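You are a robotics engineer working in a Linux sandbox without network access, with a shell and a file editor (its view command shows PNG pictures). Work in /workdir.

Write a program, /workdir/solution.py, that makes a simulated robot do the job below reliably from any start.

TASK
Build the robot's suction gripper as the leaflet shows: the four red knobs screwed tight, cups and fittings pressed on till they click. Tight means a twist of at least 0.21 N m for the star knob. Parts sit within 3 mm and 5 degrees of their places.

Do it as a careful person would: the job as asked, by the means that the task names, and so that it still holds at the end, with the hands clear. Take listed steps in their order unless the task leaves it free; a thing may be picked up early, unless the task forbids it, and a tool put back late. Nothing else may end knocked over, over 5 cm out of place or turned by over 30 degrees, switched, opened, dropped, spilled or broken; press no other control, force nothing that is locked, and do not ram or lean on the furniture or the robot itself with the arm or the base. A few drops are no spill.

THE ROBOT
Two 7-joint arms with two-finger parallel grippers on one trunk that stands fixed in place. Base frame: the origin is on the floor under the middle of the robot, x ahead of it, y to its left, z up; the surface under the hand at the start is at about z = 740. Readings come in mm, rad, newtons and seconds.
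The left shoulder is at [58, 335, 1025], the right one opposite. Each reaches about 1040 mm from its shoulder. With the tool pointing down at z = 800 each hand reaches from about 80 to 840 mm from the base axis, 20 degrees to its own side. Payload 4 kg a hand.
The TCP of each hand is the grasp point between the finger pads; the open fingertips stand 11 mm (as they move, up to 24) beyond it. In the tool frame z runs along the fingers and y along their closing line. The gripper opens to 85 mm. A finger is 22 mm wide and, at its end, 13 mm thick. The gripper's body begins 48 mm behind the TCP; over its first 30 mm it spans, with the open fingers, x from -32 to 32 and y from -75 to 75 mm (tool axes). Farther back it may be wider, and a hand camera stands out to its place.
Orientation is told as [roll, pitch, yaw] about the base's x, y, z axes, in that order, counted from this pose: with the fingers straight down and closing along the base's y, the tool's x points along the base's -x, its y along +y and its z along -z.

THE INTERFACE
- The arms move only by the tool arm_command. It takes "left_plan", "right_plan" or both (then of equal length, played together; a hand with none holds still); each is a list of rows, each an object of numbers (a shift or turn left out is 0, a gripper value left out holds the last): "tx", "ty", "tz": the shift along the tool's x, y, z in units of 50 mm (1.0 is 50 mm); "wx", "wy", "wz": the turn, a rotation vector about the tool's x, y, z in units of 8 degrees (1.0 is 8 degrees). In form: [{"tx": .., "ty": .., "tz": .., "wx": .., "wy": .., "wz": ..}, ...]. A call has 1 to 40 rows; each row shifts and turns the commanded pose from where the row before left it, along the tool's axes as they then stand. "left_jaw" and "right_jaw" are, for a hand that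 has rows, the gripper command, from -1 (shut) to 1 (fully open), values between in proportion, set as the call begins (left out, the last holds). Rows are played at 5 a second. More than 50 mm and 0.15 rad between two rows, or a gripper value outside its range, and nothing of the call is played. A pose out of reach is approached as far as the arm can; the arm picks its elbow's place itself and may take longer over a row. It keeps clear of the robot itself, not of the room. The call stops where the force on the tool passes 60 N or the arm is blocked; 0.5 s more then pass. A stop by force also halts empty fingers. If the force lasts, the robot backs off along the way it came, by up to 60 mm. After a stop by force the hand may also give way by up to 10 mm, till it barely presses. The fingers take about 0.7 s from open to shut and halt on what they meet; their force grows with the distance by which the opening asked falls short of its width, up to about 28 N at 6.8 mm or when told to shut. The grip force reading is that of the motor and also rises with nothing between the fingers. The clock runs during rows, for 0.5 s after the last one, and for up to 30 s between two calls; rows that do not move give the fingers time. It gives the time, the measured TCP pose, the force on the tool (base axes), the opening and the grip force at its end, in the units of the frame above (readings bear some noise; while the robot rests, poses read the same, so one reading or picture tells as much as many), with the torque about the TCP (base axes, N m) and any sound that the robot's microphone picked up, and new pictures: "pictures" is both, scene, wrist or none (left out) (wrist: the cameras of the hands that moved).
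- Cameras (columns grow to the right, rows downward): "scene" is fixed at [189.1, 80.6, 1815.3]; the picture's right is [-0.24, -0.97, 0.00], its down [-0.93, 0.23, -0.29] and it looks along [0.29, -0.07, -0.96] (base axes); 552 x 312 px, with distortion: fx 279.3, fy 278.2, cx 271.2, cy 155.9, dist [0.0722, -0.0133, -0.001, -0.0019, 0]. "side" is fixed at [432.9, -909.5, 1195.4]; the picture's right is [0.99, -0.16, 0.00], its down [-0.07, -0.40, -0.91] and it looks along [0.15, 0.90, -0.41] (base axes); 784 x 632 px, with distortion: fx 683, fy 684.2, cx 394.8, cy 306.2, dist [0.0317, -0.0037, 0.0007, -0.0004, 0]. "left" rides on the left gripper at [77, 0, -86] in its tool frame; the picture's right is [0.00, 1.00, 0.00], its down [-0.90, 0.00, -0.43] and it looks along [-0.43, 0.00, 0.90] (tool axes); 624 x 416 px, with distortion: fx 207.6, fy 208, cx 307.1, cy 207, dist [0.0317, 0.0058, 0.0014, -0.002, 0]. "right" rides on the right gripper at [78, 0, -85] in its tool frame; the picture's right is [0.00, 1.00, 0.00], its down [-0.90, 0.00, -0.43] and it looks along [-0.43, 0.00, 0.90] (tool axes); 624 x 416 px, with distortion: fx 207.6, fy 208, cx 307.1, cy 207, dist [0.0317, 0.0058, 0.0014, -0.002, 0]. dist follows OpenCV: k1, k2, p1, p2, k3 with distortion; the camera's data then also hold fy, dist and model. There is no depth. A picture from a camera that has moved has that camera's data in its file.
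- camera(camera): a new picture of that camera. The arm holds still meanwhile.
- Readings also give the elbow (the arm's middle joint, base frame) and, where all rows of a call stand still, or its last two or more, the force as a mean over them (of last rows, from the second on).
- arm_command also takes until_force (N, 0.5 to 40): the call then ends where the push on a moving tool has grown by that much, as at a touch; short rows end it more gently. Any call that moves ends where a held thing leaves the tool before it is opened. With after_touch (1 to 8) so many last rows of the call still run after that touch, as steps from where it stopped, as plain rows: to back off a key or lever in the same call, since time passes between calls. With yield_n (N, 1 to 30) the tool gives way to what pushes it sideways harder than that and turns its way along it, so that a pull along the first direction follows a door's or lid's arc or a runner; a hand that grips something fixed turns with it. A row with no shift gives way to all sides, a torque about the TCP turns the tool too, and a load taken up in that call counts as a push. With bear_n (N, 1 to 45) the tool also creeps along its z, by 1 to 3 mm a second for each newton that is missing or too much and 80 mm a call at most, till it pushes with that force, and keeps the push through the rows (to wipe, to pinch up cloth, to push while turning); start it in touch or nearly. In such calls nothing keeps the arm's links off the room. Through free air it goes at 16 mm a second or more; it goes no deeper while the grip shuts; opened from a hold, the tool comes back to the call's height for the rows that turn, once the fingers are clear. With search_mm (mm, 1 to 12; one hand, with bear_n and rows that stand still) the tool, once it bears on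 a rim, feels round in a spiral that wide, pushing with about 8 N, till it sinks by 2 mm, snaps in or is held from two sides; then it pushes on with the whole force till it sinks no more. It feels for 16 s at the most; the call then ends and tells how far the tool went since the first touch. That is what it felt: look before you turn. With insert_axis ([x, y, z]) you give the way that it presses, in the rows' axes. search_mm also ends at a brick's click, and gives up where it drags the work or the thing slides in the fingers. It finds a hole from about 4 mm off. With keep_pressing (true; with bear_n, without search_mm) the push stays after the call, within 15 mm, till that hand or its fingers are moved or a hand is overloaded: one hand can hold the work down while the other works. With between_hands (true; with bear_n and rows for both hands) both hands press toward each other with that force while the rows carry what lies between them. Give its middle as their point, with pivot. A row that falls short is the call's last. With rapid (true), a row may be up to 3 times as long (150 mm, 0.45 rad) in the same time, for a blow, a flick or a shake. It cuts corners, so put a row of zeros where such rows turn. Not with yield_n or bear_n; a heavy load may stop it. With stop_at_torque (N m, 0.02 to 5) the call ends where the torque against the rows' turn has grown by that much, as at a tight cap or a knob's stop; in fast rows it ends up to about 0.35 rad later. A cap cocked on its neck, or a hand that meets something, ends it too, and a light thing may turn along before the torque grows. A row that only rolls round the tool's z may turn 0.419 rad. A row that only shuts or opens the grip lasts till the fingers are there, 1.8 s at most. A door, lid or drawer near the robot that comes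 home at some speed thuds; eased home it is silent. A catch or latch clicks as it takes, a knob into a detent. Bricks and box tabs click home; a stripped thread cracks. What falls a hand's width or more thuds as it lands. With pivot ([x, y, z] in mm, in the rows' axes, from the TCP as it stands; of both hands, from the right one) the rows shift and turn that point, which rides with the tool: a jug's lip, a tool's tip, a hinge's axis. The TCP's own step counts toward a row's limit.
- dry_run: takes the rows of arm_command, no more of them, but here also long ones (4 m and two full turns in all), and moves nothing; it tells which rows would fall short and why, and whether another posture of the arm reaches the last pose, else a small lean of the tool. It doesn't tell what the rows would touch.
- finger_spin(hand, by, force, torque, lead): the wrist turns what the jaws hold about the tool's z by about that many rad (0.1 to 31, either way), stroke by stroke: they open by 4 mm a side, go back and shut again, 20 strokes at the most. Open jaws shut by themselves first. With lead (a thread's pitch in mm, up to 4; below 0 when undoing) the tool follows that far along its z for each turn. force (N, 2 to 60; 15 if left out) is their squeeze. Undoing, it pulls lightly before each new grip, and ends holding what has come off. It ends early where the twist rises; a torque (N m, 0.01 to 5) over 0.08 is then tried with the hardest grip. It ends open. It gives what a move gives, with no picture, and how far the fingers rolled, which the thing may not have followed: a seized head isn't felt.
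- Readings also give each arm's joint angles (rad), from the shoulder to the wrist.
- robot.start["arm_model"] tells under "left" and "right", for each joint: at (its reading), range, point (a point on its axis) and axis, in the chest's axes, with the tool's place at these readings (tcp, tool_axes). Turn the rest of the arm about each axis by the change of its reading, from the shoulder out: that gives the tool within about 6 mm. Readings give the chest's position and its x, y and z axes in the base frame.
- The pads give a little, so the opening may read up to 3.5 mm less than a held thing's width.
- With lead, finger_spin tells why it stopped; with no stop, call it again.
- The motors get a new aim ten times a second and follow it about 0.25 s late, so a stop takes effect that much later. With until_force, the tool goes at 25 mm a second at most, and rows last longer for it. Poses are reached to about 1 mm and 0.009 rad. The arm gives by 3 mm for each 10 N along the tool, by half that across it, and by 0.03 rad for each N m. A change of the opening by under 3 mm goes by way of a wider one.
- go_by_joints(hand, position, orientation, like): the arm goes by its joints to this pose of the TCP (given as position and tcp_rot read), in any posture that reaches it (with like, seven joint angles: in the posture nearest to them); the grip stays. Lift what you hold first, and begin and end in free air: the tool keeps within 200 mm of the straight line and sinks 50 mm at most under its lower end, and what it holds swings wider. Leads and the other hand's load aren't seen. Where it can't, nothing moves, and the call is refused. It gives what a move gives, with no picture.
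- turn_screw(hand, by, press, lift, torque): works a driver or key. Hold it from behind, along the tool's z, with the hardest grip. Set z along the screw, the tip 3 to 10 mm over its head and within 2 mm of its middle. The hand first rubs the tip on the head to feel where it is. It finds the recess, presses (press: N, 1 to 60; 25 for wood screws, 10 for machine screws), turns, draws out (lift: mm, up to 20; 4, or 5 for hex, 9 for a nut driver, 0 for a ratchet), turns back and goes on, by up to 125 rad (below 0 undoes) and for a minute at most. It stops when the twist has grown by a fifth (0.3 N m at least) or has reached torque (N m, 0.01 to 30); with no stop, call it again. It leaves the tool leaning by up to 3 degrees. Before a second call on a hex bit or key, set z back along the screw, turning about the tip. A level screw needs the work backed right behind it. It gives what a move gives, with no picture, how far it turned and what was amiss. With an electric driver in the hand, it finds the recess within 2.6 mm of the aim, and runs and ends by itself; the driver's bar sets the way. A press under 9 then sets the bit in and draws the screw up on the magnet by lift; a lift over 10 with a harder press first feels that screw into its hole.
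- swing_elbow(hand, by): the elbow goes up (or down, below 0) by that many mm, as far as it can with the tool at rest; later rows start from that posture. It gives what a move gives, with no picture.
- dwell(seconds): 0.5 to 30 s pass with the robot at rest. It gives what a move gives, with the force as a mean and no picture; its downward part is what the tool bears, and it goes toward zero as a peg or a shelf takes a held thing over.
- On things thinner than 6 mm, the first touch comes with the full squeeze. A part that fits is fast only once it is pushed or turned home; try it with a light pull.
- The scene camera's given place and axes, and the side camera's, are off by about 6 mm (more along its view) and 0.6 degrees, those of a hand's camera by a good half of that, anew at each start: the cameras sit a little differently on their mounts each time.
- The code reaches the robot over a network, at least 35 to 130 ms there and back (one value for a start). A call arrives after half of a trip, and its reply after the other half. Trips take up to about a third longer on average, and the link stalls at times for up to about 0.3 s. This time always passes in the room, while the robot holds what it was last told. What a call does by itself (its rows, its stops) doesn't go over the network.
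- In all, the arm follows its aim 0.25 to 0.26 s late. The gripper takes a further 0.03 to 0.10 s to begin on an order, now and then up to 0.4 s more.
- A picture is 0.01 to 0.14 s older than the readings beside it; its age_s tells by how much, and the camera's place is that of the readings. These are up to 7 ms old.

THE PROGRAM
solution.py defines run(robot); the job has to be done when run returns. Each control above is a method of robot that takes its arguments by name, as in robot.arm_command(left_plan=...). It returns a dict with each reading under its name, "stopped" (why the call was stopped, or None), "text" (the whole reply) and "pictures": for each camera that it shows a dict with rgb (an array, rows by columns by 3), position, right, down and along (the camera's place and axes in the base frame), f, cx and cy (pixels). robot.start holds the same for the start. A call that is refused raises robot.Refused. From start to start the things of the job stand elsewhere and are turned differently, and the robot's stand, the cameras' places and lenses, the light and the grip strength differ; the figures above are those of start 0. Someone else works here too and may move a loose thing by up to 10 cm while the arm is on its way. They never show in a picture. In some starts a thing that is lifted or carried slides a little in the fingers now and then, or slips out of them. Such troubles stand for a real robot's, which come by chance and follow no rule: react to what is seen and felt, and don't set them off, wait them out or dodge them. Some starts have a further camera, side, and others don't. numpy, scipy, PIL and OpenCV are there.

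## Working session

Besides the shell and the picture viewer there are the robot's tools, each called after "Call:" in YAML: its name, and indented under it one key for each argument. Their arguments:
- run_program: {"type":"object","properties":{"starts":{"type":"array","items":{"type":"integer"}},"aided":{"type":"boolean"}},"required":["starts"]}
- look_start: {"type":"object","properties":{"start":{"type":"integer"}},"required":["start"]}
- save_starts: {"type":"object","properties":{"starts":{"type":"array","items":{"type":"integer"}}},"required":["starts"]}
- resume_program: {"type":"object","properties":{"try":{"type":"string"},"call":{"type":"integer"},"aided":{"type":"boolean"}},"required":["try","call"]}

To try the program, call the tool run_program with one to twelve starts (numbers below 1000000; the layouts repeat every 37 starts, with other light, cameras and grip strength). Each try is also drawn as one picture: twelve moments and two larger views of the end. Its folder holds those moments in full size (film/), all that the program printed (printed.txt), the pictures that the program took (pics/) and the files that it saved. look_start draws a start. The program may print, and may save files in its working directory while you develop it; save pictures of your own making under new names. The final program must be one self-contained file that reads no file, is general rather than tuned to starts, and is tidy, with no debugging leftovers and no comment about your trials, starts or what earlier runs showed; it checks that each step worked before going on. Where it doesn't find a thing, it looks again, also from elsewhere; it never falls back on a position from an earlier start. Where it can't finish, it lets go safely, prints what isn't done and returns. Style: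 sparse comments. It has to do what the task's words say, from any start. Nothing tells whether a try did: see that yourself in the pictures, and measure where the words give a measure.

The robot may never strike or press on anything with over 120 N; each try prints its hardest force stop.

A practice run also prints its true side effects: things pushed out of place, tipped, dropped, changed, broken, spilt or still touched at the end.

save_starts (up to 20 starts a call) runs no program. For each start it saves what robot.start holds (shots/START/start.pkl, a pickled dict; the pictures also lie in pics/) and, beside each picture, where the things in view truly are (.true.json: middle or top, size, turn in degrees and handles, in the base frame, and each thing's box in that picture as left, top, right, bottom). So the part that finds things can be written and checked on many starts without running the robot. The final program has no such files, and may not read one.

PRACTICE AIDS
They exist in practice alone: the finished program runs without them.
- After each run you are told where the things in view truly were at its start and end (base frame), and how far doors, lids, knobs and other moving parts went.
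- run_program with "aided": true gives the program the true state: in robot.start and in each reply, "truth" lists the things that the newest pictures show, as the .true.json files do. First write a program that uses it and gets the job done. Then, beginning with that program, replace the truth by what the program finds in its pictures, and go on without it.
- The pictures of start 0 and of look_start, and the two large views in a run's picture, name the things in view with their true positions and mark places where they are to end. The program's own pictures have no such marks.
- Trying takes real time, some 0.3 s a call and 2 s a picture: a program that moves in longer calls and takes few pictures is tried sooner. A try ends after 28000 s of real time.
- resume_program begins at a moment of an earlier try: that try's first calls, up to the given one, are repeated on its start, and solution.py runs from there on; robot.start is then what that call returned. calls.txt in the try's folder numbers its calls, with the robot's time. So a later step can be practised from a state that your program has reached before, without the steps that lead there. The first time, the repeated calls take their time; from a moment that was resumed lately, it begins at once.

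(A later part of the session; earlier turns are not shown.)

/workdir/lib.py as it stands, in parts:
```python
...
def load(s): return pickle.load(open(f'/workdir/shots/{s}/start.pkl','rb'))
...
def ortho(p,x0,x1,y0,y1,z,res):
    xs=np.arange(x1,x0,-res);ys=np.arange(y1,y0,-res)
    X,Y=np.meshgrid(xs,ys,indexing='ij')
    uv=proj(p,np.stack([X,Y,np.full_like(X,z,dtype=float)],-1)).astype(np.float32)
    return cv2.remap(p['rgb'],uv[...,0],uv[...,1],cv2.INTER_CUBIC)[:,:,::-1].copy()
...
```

Call:
run_program:
  starts: [0]
  aided: true

```text
start 0: the program ran to its end; ended at 35 s after 37 calls; force stops 0; side effects: none; picture: runs/003_start0/film.png
truly, at the start (base frame, mm): gripper boom middle [399.0, 351.0, 755.0], turned 82.0 degrees; gripper boom middle [451.0, 294.0, 755.0], turned -91.0 degrees; gripper boom middle [552.0, 300.0, 755.0], turned -139.0 degrees; gripper boom middle [669.0, 246.0, 755.0], turned -48.0 degrees; star knob middle [459.0, 135.0, 750.0], turned -123.0 degrees; bellows cup middle [510.0, -376.0, 755.0], turned 62.0 degrees; star knob middle [623.0, 20.0, 750.0], turned -128.0 degrees; bellows cup middle [490.0, -166.0, 755.0], turned -5.0 degrees; star knob middle [561.0, 422.0, 750.0], turned -8.0 degrees; bellows cup middle [664.0, -78.0, 755.0], turned -81.0 degrees; star knob middle [639.0, 138.0, 750.0], turned 114.0 degrees; bellows cup middle [586.0, -134.0, 755.0], turned 2.0 degrees; vacuum filter middle [718.0, -283.0, 761.0], turned -155.0 degrees; vacuum ejector middle [405.0, -87.0, 760.0], turned -37.0 degrees; exhaust silencer middle [451.0, -454.0, 759.0], turned 62.0 degrees; panel sensor middle [440.0, -269.0, 763.0], turned -15.0 degrees
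truly, at the end (base frame, mm): gripper boom middle [399.0, 351.0, 755.0], turned 82.0 degrees; gripper boom middle [451.0, 294.0, 755.0], turned -91.0 degrees; gripper boom middle [552.0, 300.0, 755.0], turned -139.0 degrees; gripper boom middle [669.0, 246.0, 755.0], turned -48.0 degrees; star knob middle [459.0, 135.0, 750.0], turned -123.0 degrees; bellows cup middle [510.0, -376.0, 755.0], turned 62.0 degrees; star knob middle [623.0, 20.0, 750.0], turned -128.0 degrees; bellows cup middle [490.0, -166.0, 755.0], turned -5.0 degrees; star knob middle [561.0, 422.0, 750.0], turned -8.0 degrees; bellows cup middle [664.0, -78.0, 755.0], turned -81.0 degrees; star knob middle [639.0, 138.0, 750.0], turned 114.0 degrees; bellows cup middle [586.0, -134.0, 755.0], turned 2.0 degrees; vacuum filter middle [718.0, -283.0, 761.0], turned -155.0 degrees; vacuum ejector middle [405.0, -87.0, 760.0], turned -37.0 degrees; exhaust silencer middle [451.0, -454.0, 759.0], turned 62.0 degrees; panel sensor middle [440.0, -269.0, 763.0], turned -15.0 degrees
 'row 9, 10, 11, 12, 13, 14, 15, 16, 17, 18, 19, 20, 21, 22, 23, 24 (row 9: joint 6, 7 at its end (1 is at the shoulder); short by 8.0 mm and 0.07 rad; another posture of the arm reaches the last pose)', 'truth': [{'name': 'gripper boom', 'centre': [399.0, 351.0, 755.0], 'size': [110.0, 22.0, 31.0], 'yaw': 82.0, 'tilt': 0, 'foot_top_z': [740.0, 771.0]}, {'name': 'gripper boom', 'centre': [451.0, 294.0, 755.0], 'size': [110.0, 22.0, 31.0], 'yaw': -91.0, 'tilt': 0, 'foot_top_z': [740.0, 771.0]}, {'name': 'gripper boom', 'centre': [552.0, 300.0, 755.0], 'size': [110.0, 22.0, 31.0], 'yaw': -139.0, 'tilt': 0, 'foot_top_z': [740.0, 771.0]}, {'name': 'gripper boom', 'centre': [669.0, 246.0, 755.0], 'size': [110.0, 22.0, 31.0], 'yaw':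 -48.0, 'tilt': 0, 'foot_top_z': [740.0, 771.0]}, {'name': 'star knob', 'centre': [459.0, 135.0, 750.0], 'size': [28.0, 28.0, 20.0], 'yaw': -123.0, 'tilt': 0, 'foot_top_z': [740.0, 760.0]}, {'name': 'bellows cup', 'centre': [510.0, -376.0, 755.0], 'size': [40.0, 40.0, 30.0], 'yaw': 62.0, 'tilt': 0, 'foot_top_z': [740.0, 770.0]}, {'name': 'star knob', 'centre': [623.0, 20.0, 750.0], 'size': [28.0, 28.0, 20.0], 'yaw': -128.0, 'tilt': 0, 'foot_top_z': [740.0, 760.0]}, {'name': 'bellows cup', 'centre': [490.0, -166.0, 755.0], 'size': [40.0, 40.0, 30.0], 'yaw': -5.0, 'tilt': 0, 'foot_top_z': [740.0, 770.0]}, {'name': 'star knob', 'centre': [561.0, 422.0, 750.0], 'size': [28.0, 28.0, 20.0], 'yaw': -8.0, 'tilt': 0, 'foot_top_z': [740.0, 760.0]}, {'name': 'bellows cup', 'centre': [664.0, -78.0, 755.0], 'size': [40.0, 40.0, 30.0], 'yaw': -81.0, 'tilt': 0, 'foot_top_z': [740.0, 770.0]}, {'name': 'star knob', 'centre': [639.0, 138.0, 750.0], 'size': [28.0, 28.0, 20.0], 'yaw': 114.0, 'tilt': 0, 'foot_top_z': [740.0, 760.0]}, {'name': 'bellows cup', 'centre': [586.0, -134.0, 755.0], 'size': [40.0, 40.0, 30.0], 'yaw': 2.0, 'tilt': 0, 'foot_top_z': [740.0, 770.0]}, {'name': 'vacuum filter', 'centre': [718.0, -283.0, 761.0], 'size': [28.0, 28.0, 42.0], 'yaw': -155.0, 'tilt': 0, 'foot_top_z': [740.0, 782.0]}, {'name': 'vacuum ejector', 'centre': [405.0, -87.0, 760.0], 'size': [60.0, 24.0, 41.0], 'yaw': -37.0, 'tilt': 0, 'foot_top_z': [740.0, 781.0]}, {'name': 'exhaust silencer', 'centre': [451.0, -454.0, 759.0], 'size': [18.0, 18.0, 38.0], 'yaw': 62.0, 'tilt': 0, 'foot_top_z': [740.0, 778.0]}, {'name': 'panel sensor', 'centre': [440.0, -269.0, 763.0], 'size': [21.0, 21.0, 47.0], 'yaw': -15.0, 'tilt': 0, 'foot_top_z': [740.0, 787.0]}], 'pictures': {}}
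```

```bash
cd /workdir; ls runs/003_start0 runs/003_start0/*/; cut -c1-400 runs/003_start0/printed.txt; cat runs/003_start0/calls.txt | cut -c1-200 | head
```

```text
runs/003_start0:
calls.txt
film
film.png
p000.pkl
p001.pkl
p002.pkl
p003.pkl
p004.pkl
p005.pkl
p006.pkl
p007.pkl
p008.pkl
p009.pkl
p010.pkl
p011.pkl
p012.pkl
p013.pkl
p014.pkl
p015.pkl
p016.pkl
pics
printed.txt
solution.py

runs/003_start0/film/:
00_0s.png
01_7s.png
02_7s.png
03_12s.png
04_12s.png
05_22s.png
06_22s.png
07_28s.png
08_28s.png
09_34s.png
10_34s.png
11_35s.png

runs/003_start0/pics/:
000_left.json
000_left.png
000_right.json
000_right.png
000_scene.json
000_scene.png
000_side.json
000_side.png
002_right.json
002_right.png
004_right.json
004_right.png
006_right.json
006_right.png
009_right.json
009_right.png
011_right.json
011_right.png
013_right.json
013_right.png
015_right.json
015_right.png
016_right.json
016_right.png
019_right.json
019_right.png
021_right.json
021_right.png
024_right.json
024_right.png
026_right.json
026_right.png
028_right.json
028_right.png
031_right.json
031_right.png
032_side.json
032_side.png
034_right.json
034_right.png
036_left.json
036_left.png
039_left.json
039_left.png
[{'name': 'gripper boom', 'centre': [399.0, 351.0, 755.0], 'size': [110.0, 22.0, 31.0], 'yaw': 82.0, 'tilt': 0, 'foot_top_z': [740.0, 771.0]}, {'name': 'gripper boom', 'centre': [451.0, 294.0, 755.0], 'size': [110.0, 22.0, 31.0], 'yaw': -91.0, 'tilt': 0, 'foot_top_z': [740.0, 771.0]}, {'name': 'gripper boom', 'centre': [552.0, 300.0, 755.0], 'size': [110.0, 22.0, 31.0], 'yaw': -139.0, 'tilt': 0, '
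  goal [ 600 -110 1000]
right t 1.7 p [600.3, -110.3, 1000.9] r [0.004, -0.597, -0.004] F [0.2, 0.8, 0.3] T [-0.06, 0.0, -0.06] w 85.3 g 0.1 stop None
    | right joints allow a turn about the tool's z of: [6.283, -1.222]
  goal [ 680 -110  950]
right t 3.0 p [680.3, -108.7, 948.3] r [0.0, -0.604, 0.005] F [-0.3, -0.3, 0.4] T [-0.03, 0.01, -0.03] w 85.3 g 0.0 stop None
    | right joints allow a turn about the tool's z of: [6.283, -1.222]
  goal [ 680 -210  950]
right t 4.2 p [680.6, -212.4, 949.0] r [-0.002, -0.6, 0.0] F [-0.2, -0.2, -0.3] T [-0.02, -0.04, 0.03] w 85.3 g 0.0 stop None
    | right joints allow a turn about the tool's z of: [6.283, -1.047]
  goal [690 -30 950]
right t 6.7 p [686.9, -31.1, 953.0] r [-0.001, -0.599, -0.002] F [0.0, -0.4, 0.6] T [-0.02, 0.01, -0.01] w 85.3 g 0.0 stop None
    | right joints allow a turn about the tool's z of: [6.283, -1.222]
  goal [ 690 -120  880]
right t 8.7 p [691.0, -115.8, 878.4] r [-0.001, -0.599, -0.002] F [-1.3, 0.8, -0.2] T [0.0, 0.03, 0.01] w 85.3 g 0.1 stop None
    | right joints allow a turn about the tool's z of: [6.283, -1.396]
  goal [520   0 950]
right t 10.4 p [519.3, -3.4, 949.2] r [0.0, -0.004, 0.007] F [-0.3, -0.1, -0.3] T [0.05, 0.04, -0.01] w 85.3 g 0.1 stop None
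    | right joints allow a turn about the tool's z of: [6.109, -1.047]
  goal [540   0 870]
right t 11.7 p [541.5, 1.3, 871.7] r [0.0, 0.0, -0.002] F [0.0, 0.2, -0.5] T [0.0, -0.02, -0.01] w 85.3 g 0.0 stop None
    | right joints allow a turn about the tool's z of: [6.109, -1.047]
dict_keys(['stopped', 'text', 'taken', 'truth', 'pictures'])
taken
right t 13.0 p [541.6, 1.4, 871.4] r [0.0, -0.002, -0.002] F [0.0, 0.2, 0.4] T [0.04, 0.04, 0.0] w 85.3 g 0.0 stop None
    | right joints allow a turn about the tool's z of: [6.109, -1.047]
  goal [540   0 870]
right t 16.6 p [540.2, 0.5, 870.2] r [0.009, -0.002, 1.265] F [0.0, 0.4, 0.1] T [0.02, -0.01, -0.01] w 85.3 g 0.1 stop None
    | right hand out of reach, approached as far as the arm can: row 11 (row 11: joint 7 at its end (1 is at the shoulder); short by 0.0 mm and 0.07 rad)
    | right joints allow a turn about the tool's z of: [6.109, 0.0]
  goal [540   0 870]
right t 21.6 p [541.1, 0.1, 870.3] r [-0.002, -0.003, -1.571] F [0.5, 0.2, -0.5] T [-0.01, -0.02, -0.02] w 85.3 g 0.0 stop None
    | right joints allow a turn about the tool's z of: [4.538, -2.793]
  goal [540   0 870]
right t 24.9 p [538.4, -0.7, 869.9] r [-0.002, -0.007, 0.006] F [0.9, -0.2, 0.6] T [-0.01, 0.0, -0.01] w 0.0 g 21.9 stop None
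    | right joints allow a turn about the tool's z of: [6.109, -1.222]
  goal [ 490 -166  820]
right t 26.4 p [489.2, -167.7, 820.4] r [0.007, -0.004, -0.003] F [-0.4, -0.7, 0.6] T [0.0, -0.04, -0.01] w 85.4 g 0.1 stop None
    | right joints allow a turn about the tool's z of: [6.283, -1.396]
  goal [ 440 -269  820]
right t 27.6 p [438.4, -268.1, 818.8] r [-0.002, 0.0, -0.003] F [-0.4, -0.3, -0.1] T [-0.02, 0.01, 0.0] w 42.9 g 0.1 stop None
    | right joints allow a turn about the tool's z of: [6.283, -1.396]
  goal [405 -87 850]
right t 30.2 p [405.0, -86.8, 850.9] r [-0.007, 0.003, -0.003] F [0.4, -0.3, -0.2] T [0.01, 0.0, 0.0] w 42.9 g 0.1 stop None
    | right joints allow a turn about the tool's z of: [6.283, -1.745]
  goal [451 294 820]
left t 32.1 p [450.9, 294.4, 818.5] r [-0.002, 0.002, 0.0] F [-0.3, -0.8, -0.3] T [0.0, 0.01, 0.02] w 85.2 g 0.2 stop None
    | left joints allow a turn about the tool's z of: [1.047, -6.283]
  goal [561 422 800]
left t 34.3 p [562.9, 423.0, 803.5] r [0.002, -0.002, -0.002] F [-0.6, -0.2, 0.3] T [-0.01, -0.01, 0.01] w 43.3 g 0.0 stop None
    | left joints allow a turn about the tool's z of: [0.524, -6.283]
left hand would fall short: row 14, 15, 16, 17, 18, 19 (row 14: the arm would meet the other arm; short by 34.0 mm and 0.0 rad; no clear posture reaches the last pose from here)
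every row is in reach
{'stopped': None, 'text': 'left hand would fall short: row 9, 10, 11, 12, 13, 14, 15, 16, 17, 18, 19, 20, 21, 22, 23, 24 (row 9: joint 6, 7 at its end (1 is at the shoulder); short by 8.0 mm and 0.07 rad; another posture of the arm reaches the last pose)', 'left hand would fall short': 'row 9, 10, 11, 12, 13, 14, 15, 16, 17, 18, 19, 20, 21, 22, 23, 24 (row 9: joint 6, 7 at its end (1 is at the sho
1 1.7 s arm_command
2 1.8 s camera
3 3.0 s arm_command
4 3.0 s camera
5 4.2 s arm_command
6 4.3 s camera
7 6.7 s arm_command
8 6.8 s camera
9 8.7 s arm_command
10 8.8 s camera
```

View /workdir/runs/003_start0/film.png

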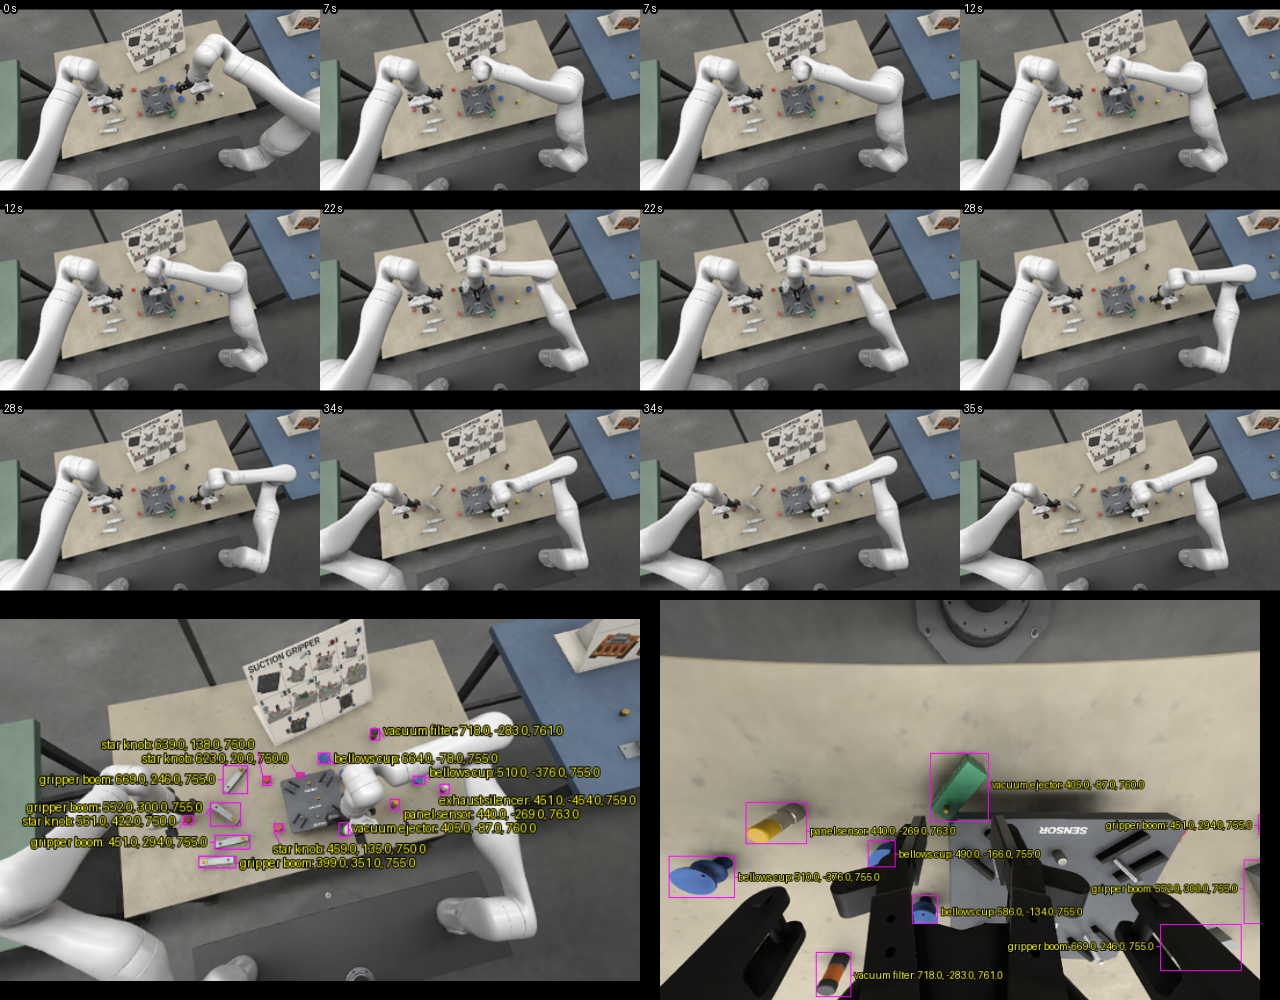

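```bash
cd /workdir; cat > mont.py <<'EOF'
import sys,pickle,cv2,numpy as np
# mont.py out scale cols rot files...
out,sc,cols,rot=sys.argv[1],float(sys.argv[2]),int(sys.argv[3]),int(sys.argv[4])
ims=[]
for f in sys.argv[5:]:
    im=pickle.load(open(f,'rb'))['rgb'][:,:,::-1].copy() if f.endswith('pkl') else cv2.imread(f)
    if rot: im=im[::-1,::-1].copy()
    if ims: im=cv2.resize(im,ims[0].shape[1::-1],interpolation=cv2.INTER_CUBIC)
    else: im=cv2.resize(im,None,fx=sc,fy=sc,interpolation=cv2.INTER_CUBIC)
    cv2.putText(im,f.split('/')[-1],(5,18),0,0.6,(0,255,255),2)
    ims.append(im)
while len(ims)%cols: ims.append(ims[0]*0)
cv2.imwrite(out,np.vstack([np.hstack(ims[i:i+cols]) for i in range(0,len(ims),cols)]))
EOF
R=runs/003_start0; python3 mont.py v/a.png 1.5 2 1 $R/p001.pkl $R/p002.pkl $R/p003.pkl $R/p004.pkl;  python3 mont.py v/b.png 1.5 2 0 $R/p006.pkl $R/p008.pkl $R/p009.pkl $R/p010.pkl; python3 mont.py v/c.png 1.5 2 0 $R/p011.pkl $R/p012.pkl $R/p015.pkl $R/p016.pkl
```

```text
(no output)
```

View /workdir/v/a.png

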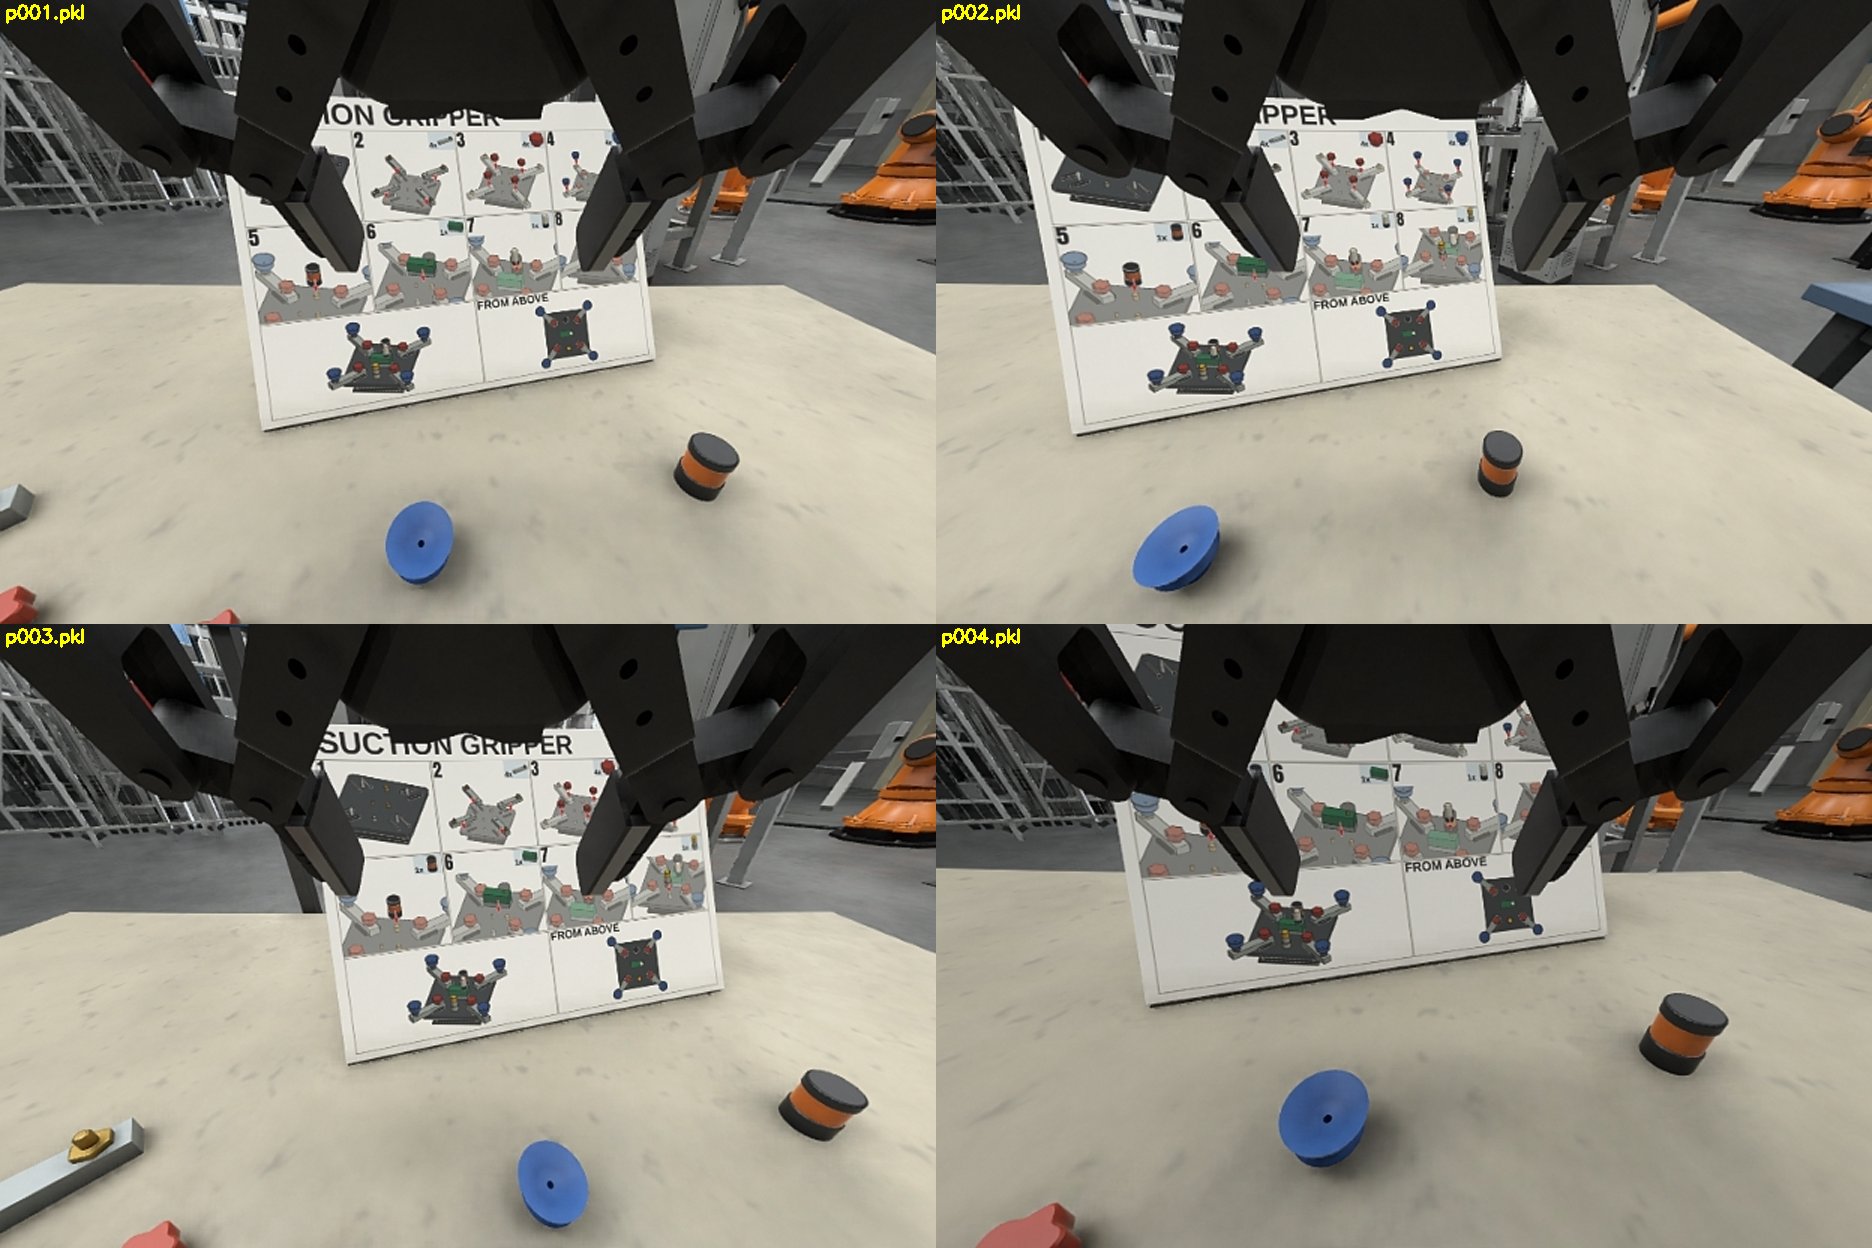

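View /workdir/v/b.png

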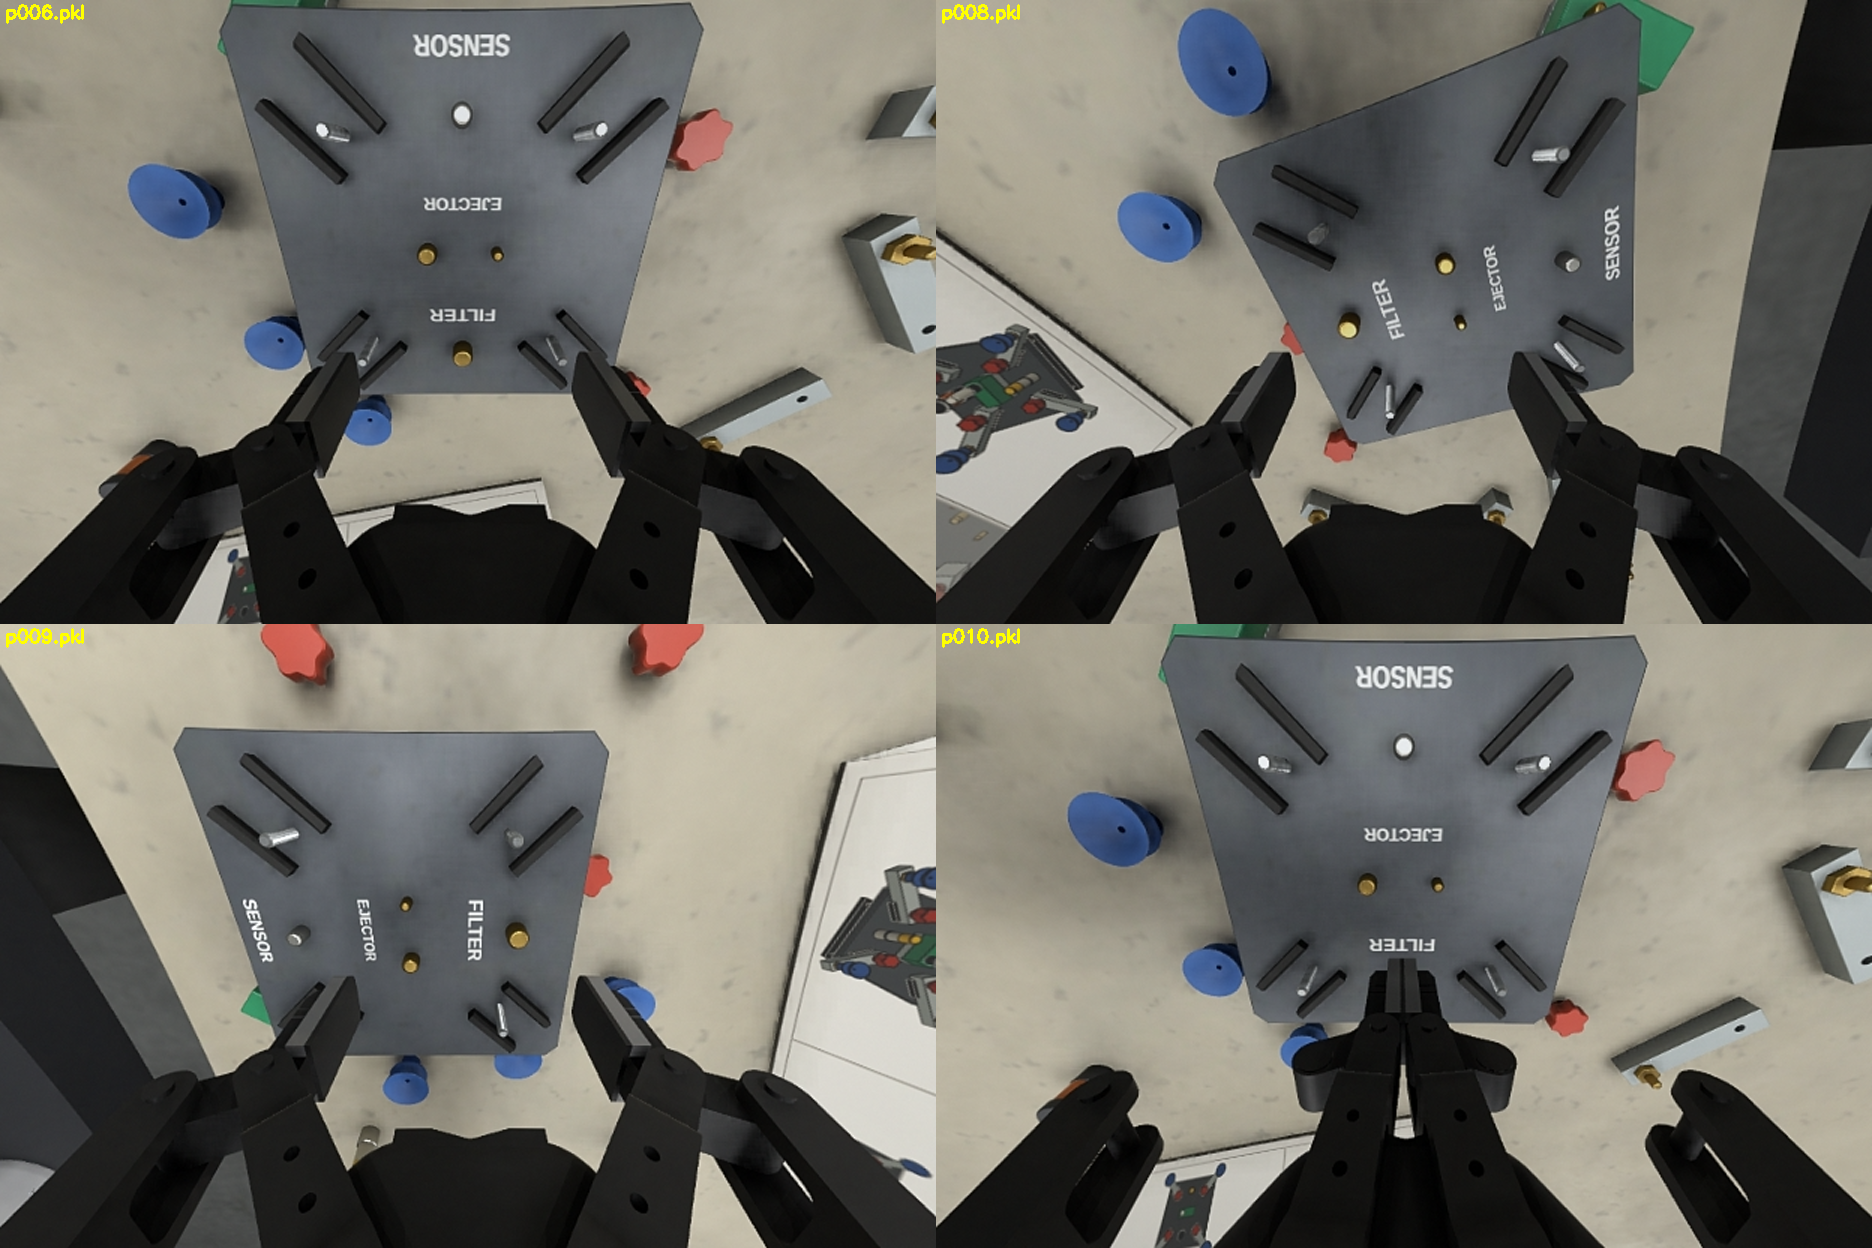

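View /workdir/v/c.png

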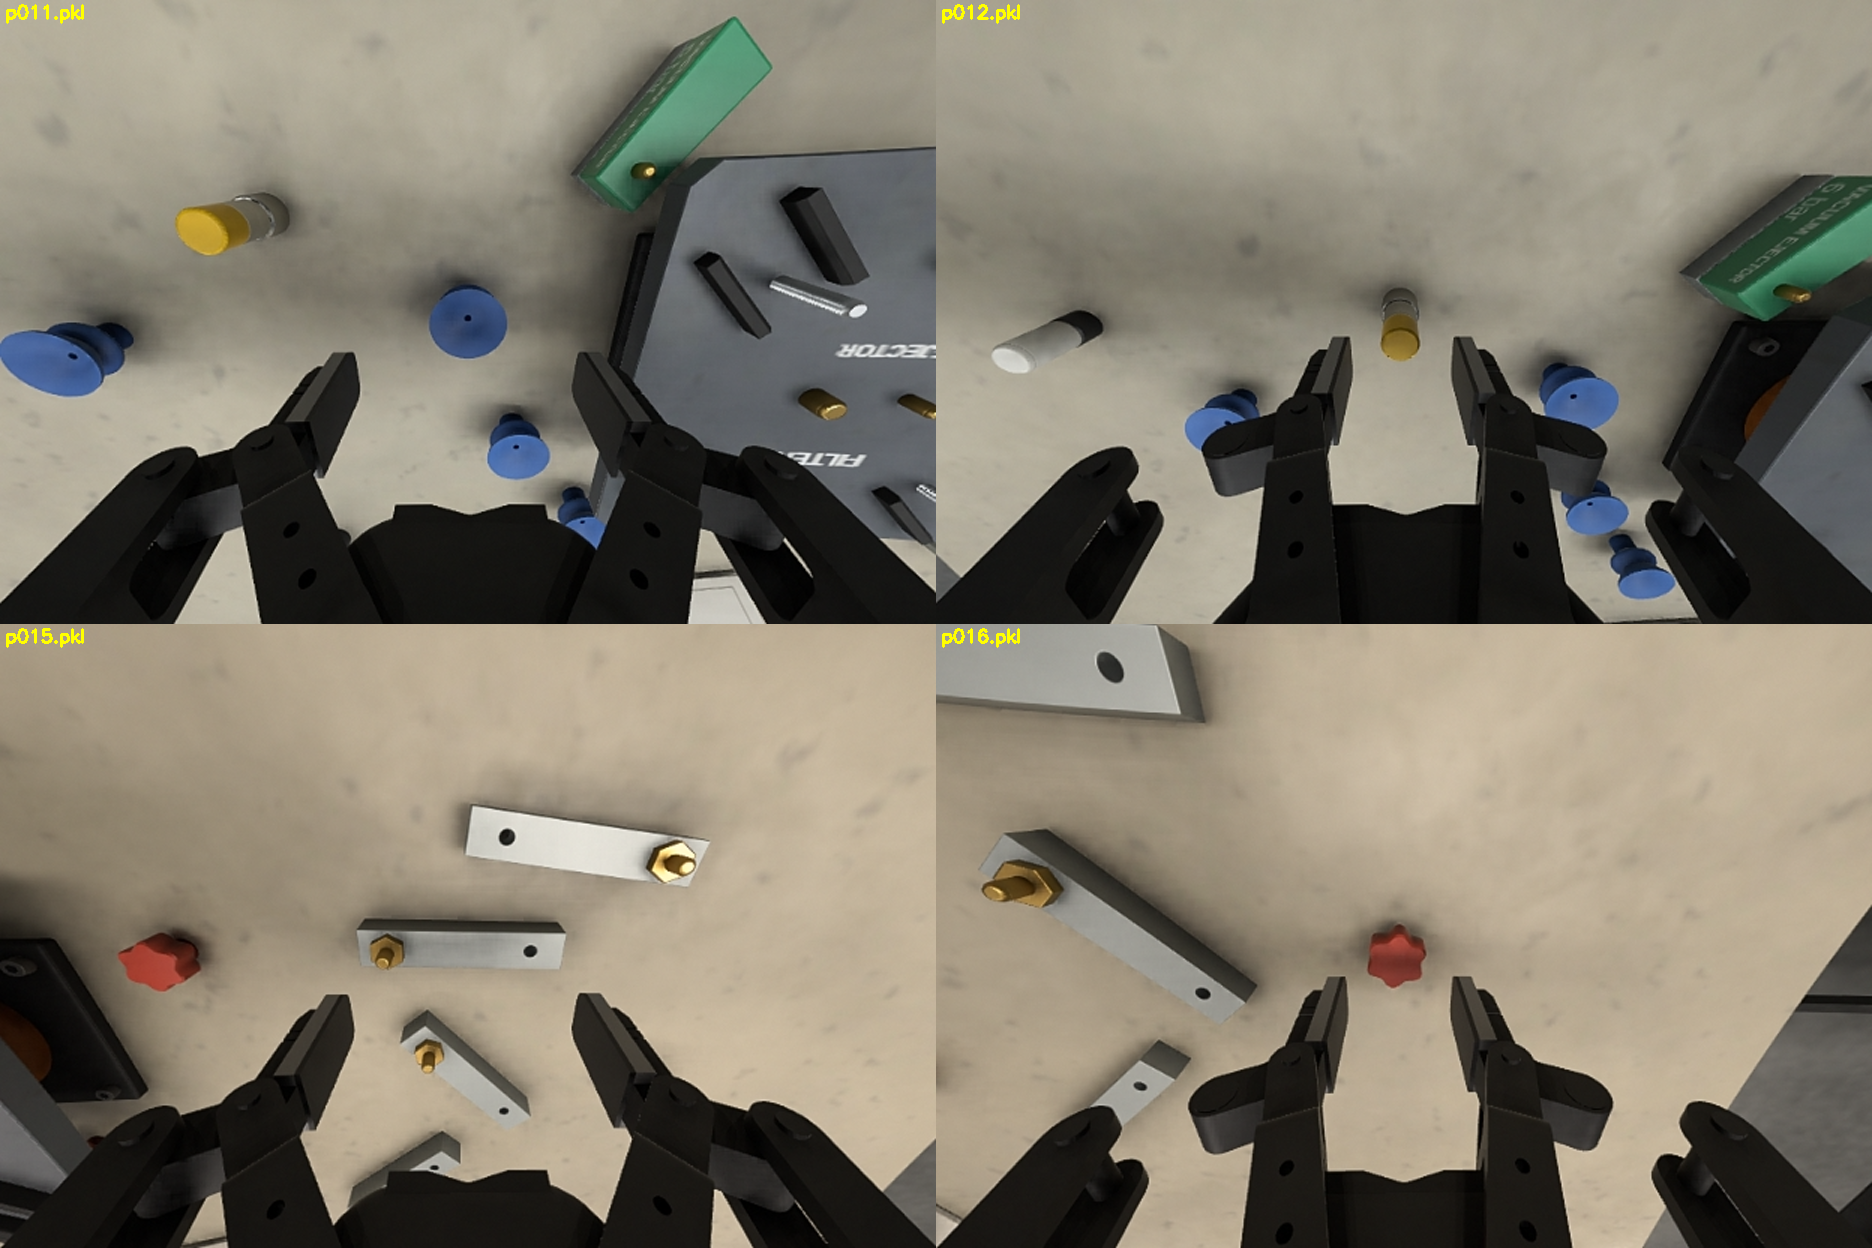

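```bash
cd /workdir; python3 -c "
from lib import *
R='runs/003_start0/'
P=[pickle.load(open(R+f'p{i:03d}.pkl','rb')) for i in (5,6,8,9,11)]
for p in P: print(p['position'],p['state']['right_position'],p['state']['right_tcp_rot'],p['along'],p['right'])
for z in range(776,800,2):
    a=[cv2.cvtColor(ortho(p,440,580,-70,70,z,0.5),cv2.COLOR_BGR2GRAY).astype(np.float32) for p in P[:4]]
    a=[x-cv2.GaussianBlur(x,(0,0),8) for x in a]
    print(z,[np.round(cv2.phaseCorrelate(a[1],a[k])[0],2)*0.5 for k in (0,2,3)])
"
```

```text
[ 441.1   -3.5 1033.8] [519.3, -3.4, 949.2] [0.0, -0.004, 0.007] [ 0.4331  0.0033 -0.9014] [-7.2e-03  1.0e+00  3.0e-04]
[463.6   1.2 955.8] [541.5, 1.3, 871.7] [0.0, 0.0, -0.002] [ 4.312e-01 -2.000e-04 -9.022e-01] [1.e-03 1.e+00 2.e-04]
[517.6 -74.8 954.4] [540.2, 0.5, 870.2] [0.009, -0.002, 1.265] [ 0.1232  0.4143 -0.9018] [-0.9536  0.301   0.008 ]
[541.9  78.8 954.7] [541.1, 0.1, 870.3] [-0.002, -0.003, -1.571] [-9.00e-04 -4.34e-01 -9.01e-01] [ 1.0e+00  1.0e-04 -1.1e-03]
[ 411.  -168.5  905. ] [489.2, -167.7, 820.4] [0.007, -0.004, -0.003] [ 0.4329  0.0027 -0.9015] [0.0047 1.     0.0053]
776 [array([-0.755, -0.96 ]), array([-3.05,  5.28]), array([6.84, 2.14])]
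778 [array([-0.805, -0.745]), array([-2.19 ,  4.755]), array([5.895, 1.33 ])]
780 [array([-0.805, -0.485]), array([-1.265,  4.05 ]), array([4.835, 0.25 ])]
782 [array([-0.61, -0.22]), array([-0.37 ,  3.305]), array([ 3.885, -0.6  ])]
784 [array([-0.595, -0.22 ]), array([0.49 , 2.815]), array([ 2.93, -1.45])]
786 [array([-0.58 , -0.225]), array([1.38 , 2.075]), array([ 2.07, -2.28])]
788 [array([-0.545, -0.235]), array([2.18 , 1.345]), array([ 1.065, -3.16 ])]
790 [array([-0.52 , -0.215]), array([3.155, 0.96 ]), array([ 0.235, -4.29 ])]
792 [array([-0.48, -0.25]), array([4.025, 0.14 ]), array([-0.615, -5.115])]
794 [array([-0.445, -0.205]), array([ 4.92 , -0.705]), array([-1.515, -5.91 ])]
796 [array([-0.43 , -0.155]), array([ 5.695, -1.1  ]), array([-2.865, -6.715])]
798 [array([-0.405, -0.13 ]), array([ 6.805, -1.79 ]), array([-3.69, -7.94])]
```

```bash
cd /workdir; cat > base.py <<'EOF'
import numpy as np, cv2, pickle
from scipy.spatial.transform import Rotation as Rot
np.set_printoptions(suppress=True,precision=3,linewidth=200)
R0=np.diag([-1.,1.,-1.])
def rpy(r,p,y): return Rot.from_euler('xyz',[r,p,y]).as_matrix()@R0
class Bot:
    def __init__(s,robot):
        s.r=robot; s.last=robot.start; s.n=0; s.log=[]
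        s.aim={h:s.pose(h) for h in('left','right')}
    def pose(s,h):
        return np.array(s.last[h+'_position'],float), rpy(*s.last[h+'_tcp_rot'])
    def rows(s,h,p,R,step=45,turn=0.13,n=None,frm=None):
        p0,Ra=frm or s.pose(h); p=np.array(p,float)
        rv=Rot.from_matrix(Ra.T@R).as_rotvec()
        n=n or max(1,int(np.ceil(max(np.linalg.norm(p-p0)/step,np.linalg.norm(rv)/turn))))
        out=[]
        for i in range(n):
            Ri=Ra@Rot.from_rotvec(rv*i/n).as_matrix()
            t=Ri.T@(p-p0)/n/50; w=np.degrees(rv/n)/8
            out.append(dict(zip(('tx','ty','tz','wx','wy','wz'),map(float,[*t,*w]))))
        return out
    def cmd(s,h,rows,jaw=None,**kw):
        kw[h+'_plan']=rows
        if jaw is not None: kw[h+'_jaw']=jaw
        s.last=s.r.arm_command(**kw); s.show(h); return s.last
    def show(s,h):
        L=s.last
        print(h,'t',L['time'],'p',L[h+'_position'],'r',L[h+'_tcp_rot'],'F',L[h+'_contact_force'],'T',L[h+'_torque'],'w',L[h+'_grip_width'],'g',L[h+'_grasp_force'],'stop',L['stopped'])
        for l in L['text'].split('\n'):
            if not l.startswith(('left_','right_','time','chest')) and 'joints allow' not in l: print('    |',l)
    def go(s,h,p,R=None,step=45,jaw=None,turn=0.13,track=False,still=0,**kw):
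        if R is None: R=s.aim[h][1]
        rows=s.rows(h,p,R,step,turn,frm=s.aim[h] if track else None)+[{}]*still
        s.aim[h]=(np.array(p,float),R)
        r=s.cmd(h,rows,jaw,**kw)
        q,Q=s.pose(h)
        print('       err',q-p,Rot.from_matrix(Q@R.T).as_rotvec())
        return r
    def pic(s,cam,name=None):
        r=s.r.camera(camera=cam); p=r['pictures'][cam]
        p=dict(p); p['state']={k:v for k,v in s.last.items() if k not in('pictures','text','arm_model')}
        p['truth']=r.get('truth'); p['cam']=cam
        pickle.dump(p,open(f'p{s.n:03d}.pkl' if name is None else name+'.pkl','wb')); s.n+=1
        return p
EOF
cat base.py > solution.py; cat >> solution.py <<'EOF'
def run(robot):
    b=Bot(robot)
    print(robot.start['text'])
    b.go('left',[400,450,1000],rpy(0,0,0),track=True)
    print('tracked')
    for p,y in [([560,0,950],0),([560,0,860],0),([520,-40,860],-1.57),([470,0,860],-3.0),([480,40,880],-4.5),([480,0,950],-3.0),([520,-40,950],-1.57),([560,0,1000],0)]:
        b.go('right',p,rpy(0,0,y),track=True,still=2); b.pic('right')
    print('small steps')
    for k in range(5): b.cmd('right',[{'tx':0.01}])
    for k in range(5): b.cmd('right',[{'ty':0.01}])
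    for k in range(5): b.cmd('right',[{'tz':0.01}])
    for k in range(5): b.cmd('right',[{'wx':0.02}])
    for k in range(3): b.cmd('right',[{}]*5)
    print('measured')
    for p,y in [([560,0,950],0),([560,0,950],0),([560,0,950],0),([510,-55,860],0),([510,-55,860],0),([510,-55,860],0)]:
        b.go('right',p,rpy(0,0,y))
    b.go('right',[510,-55,830],jaw=-1,still=3)
    b.go('right',[510,-55,780],step=5,until_force=3); b.pic('side')
    b.cmd('right',[{}]*3)
    b.go('right',[510,-55,900])
    b.go('right',[400,-350,900])
    b.go('right',[400,-350,780])
    b.go('right',[400,-350,740],step=5,until_force=3); b.pic('side')
    b.cmd('right',[{}]*3)
    b.go('right',[400,-350,780],jaw=0,still=3)
    b.go('right',[400,-350,740],step=5,until_force=3); b.pic('side')
    b.cmd('right',[{}]*3)
    b.go('right',[400,-350,780],jaw=1,still=3)
    b.go('right',[400,-350,740],step=5,until_force=3); b.pic('side')
    b.cmd('right',[{}]*3)
    b.go('right',[400,-450,1000])
    for p,y in [([560,0,950],0),([560,0,860],0),([520,40,860],1.57),([470,0,860],3.0),([480,-40,880],4.5),([480,0,950],3.0),([520,40,950],1.57),([560,0,1000],0)]:
        b.go('left',p,rpy(0,0,y),still=2); b.pic('left')
EOF
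```

```text
(no output)
```

Call:
run_program:
  starts: [0]

```text
start 0: the program ran to its end; ended at 101 s after 81 calls; force stops 0; side effects: none; picture: runs/004_start0/film.png
truly, at the start (base frame, mm): gripper boom middle [399.0, 351.0, 755.0], turned 82.0 degrees; gripper boom middle [451.0, 294.0, 755.0], turned -91.0 degrees; gripper boom middle [552.0, 300.0, 755.0], turned -139.0 degrees; gripper boom middle [669.0, 246.0, 755.0], turned -48.0 degrees; star knob middle [459.0, 135.0, 750.0], turned -123.0 degrees; bellows cup middle [510.0, -376.0, 755.0], turned 62.0 degrees; star knob middle [623.0, 20.0, 750.0], turned -128.0 degrees; bellows cup middle [490.0, -166.0, 755.0], turned -5.0 degrees; star knob middle [561.0, 422.0, 750.0], turned -8.0 degrees; bellows cup middle [664.0, -78.0, 755.0], turned -81.0 degrees; star knob middle [639.0, 138.0, 750.0], turned 114.0 degrees; bellows cup middle [586.0, -134.0, 755.0], turned 2.0 degrees; vacuum filter middle [718.0, -283.0, 761.0], turned -155.0 degrees; vacuum ejector middle [405.0, -87.0, 760.0], turned -37.0 degrees; exhaust silencer middle [451.0, -454.0, 759.0], turned 62.0 degrees; panel sensor middle [440.0, -269.0, 763.0], turned -15.0 degrees
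truly, at the end (base frame, mm): gripper boom middle [399.0, 351.0, 755.0], turned 82.0 degrees; gripper boom middle [451.0, 294.0, 755.0], turned -91.0 degrees; gripper boom middle [552.0, 300.0, 755.0], turned -139.0 degrees; gripper boom middle [669.0, 246.0, 755.0], turned -48.0 degrees; star knob middle [459.0, 135.0, 750.0], turned -123.0 degrees; bellows cup middle [510.0, -376.0, 755.0], turned 62.0 degrees; star knob middle [623.0, 20.0, 750.0], turned -128.0 degrees; bellows cup middle [490.0, -166.0, 755.0], turned -5.0 degrees; star knob middle [561.0, 422.0, 750.0], turned -8.0 degrees; bellows cup middle [664.0, -78.0, 755.0], turned -81.0 degrees; star knob middle [639.0, 138.0, 750.0], turned 114.0 degrees; bellows cup middle [586.0, -134.0, 755.0], turned 2.0 degrees; vacuum filter middle [718.0, -283.0, 761.0], turned -155.0 degrees; vacuum ejector middle [405.0, -87.0, 760.0], turned -37.0 degrees; exhaust silencer middle [451.0, -454.0, 759.0], turned 62.0 degrees; panel sensor middle [440.0, -269.0, 763.0], turned -15.0 degrees
 [ 0.002 -0.002  0.002]
right t 68.4 p [400.9, -351.5, 761.9] r [0.003, -0.003, 0.002] F [-0.6, -0.2, -0.2] T [-0.01, 0.02, -0.04] w 43.1 g 0.1 stop None
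right t 69.8 p [399.3, -349.9, 779.2] r [0.003, 0.004, -0.004] F [-0.5, 0.1, 0.4] T [-0.02, 0.01, -0.02] w 84.9 g 0.1 stop None
       err [-0.7  0.1 -0.8] [ 0.003  0.004 -0.004]
right t 71.9 p [401.7, -350.8, 751.0] r [0.0, 0.003, -0.005] F [-1.1, -0.8, 1.2] T [-0.04, -0.01, -0.03] w 84.9 g 0.6 stop stopped in row 8 (right hand): the force on the tool changed by as much as was asked; the commanded pose now lies on the row's line, as far along as the tool got
    | stopped in row 8 (right hand): the force on the tool changed by as much as was asked; the commanded pose now lies on the row's line, as far along as the tool got
       err [ 1.7 -0.8 11. ] [ 0.     0.003 -0.005]
right t 73.2 p [401.8, -349.8, 751.1] r [0.004, 0.004, -0.003] F [0.1, -0.7, 0.8] T [-0.02, -0.01, 0.01] w 84.9 g 0.3 stop None
right t 75.2 p [398.8, -447.7, 998.6] r [0.0, -0.005, 0.007] F [-0.7, -0.8, -0.6] T [0.02, 0.01, 0.02] w 84.9 g 0.0 stop None
       err [-1.2  2.3 -1.4] [ 0.    -0.005  0.007]
left t 78.4 p [561.1, 0.3, 947.5] r [0.0, 0.0, 0.0] F [0.7, -0.7, -0.1] T [0.01, 0.01, -0.03] w 85.2 g 0.2 stop None
       err [ 1.1  0.3 -2.5] [0. 0. 0.]
left t 79.8 p [558.1, -0.3, 862.7] r [0.0, 0.0, 0.0] F [-0.8, -0.8, -0.7] T [-0.04, -0.02, 0.02] w 85.2 g 0.1 stop None
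       err [-1.9 -0.3  2.7] [0. 0. 0.]
left t 83.5 p [520.1, 40.7, 859.5] r [0.003, -0.002, 1.572] F [-0.8, -0.4, 0.0] T [0.0, 0.0, 0.0] w 85.2 g 0.1 stop None
       err [ 0.1  0.7 -0.5] [0.002 0.003 0.002]
left t 86.8 p [469.6, -0.9, 859.9] r [0.003, 0.003, 2.998] F [0.0, 0.4, -0.5] T [-0.01, 0.0, 0.0] w 85.2 g 0.1 stop None
       err [-0.4 -0.9 -0.1] [-0.003 -0.003 -0.002]
left t 90.3 p [479.3, -38.9, 880.2] r [0.002, 0.007, -1.786] F [-0.3, 1.5, -0.2] T [-0.01, 0.01, -0.03] w 85.2 g 0.1 stop None
       err [-0.7  1.1  0.2] [ 0.006 -0.003 -0.003]
left t 93.8 p [480.2, -1.6, 950.0] r [0.001, 0.003, 3.005] F [-0.2, 0.8, -0.5] T [0.02, 0.01, 0.02] w 85.2 g 0.0 stop None
       err [ 0.2 -1.6  0. ] [-0.001 -0.003  0.005]
left t 97.3 p [519.5, 41.0, 949.2] r [0.002, 0.002, 1.565] F [-0.2, 0.2, -0.2] T [0.02, -0.01, -0.01] w 85.2 g 0.1 stop None
       err [-0.5  1.  -0.8] [-0.002  0.002 -0.005]
left t 101.0 p [561.7, 0.4, 1000.6] r [-0.004, 0.005, 0.004] F [0.1, -0.5, -0.3] T [-0.01, 0.0, -0.03] w 85.2 g 0.0 stop None
       err [1.7 0.4 0.6] [-0.004  0.005  0.004]
```

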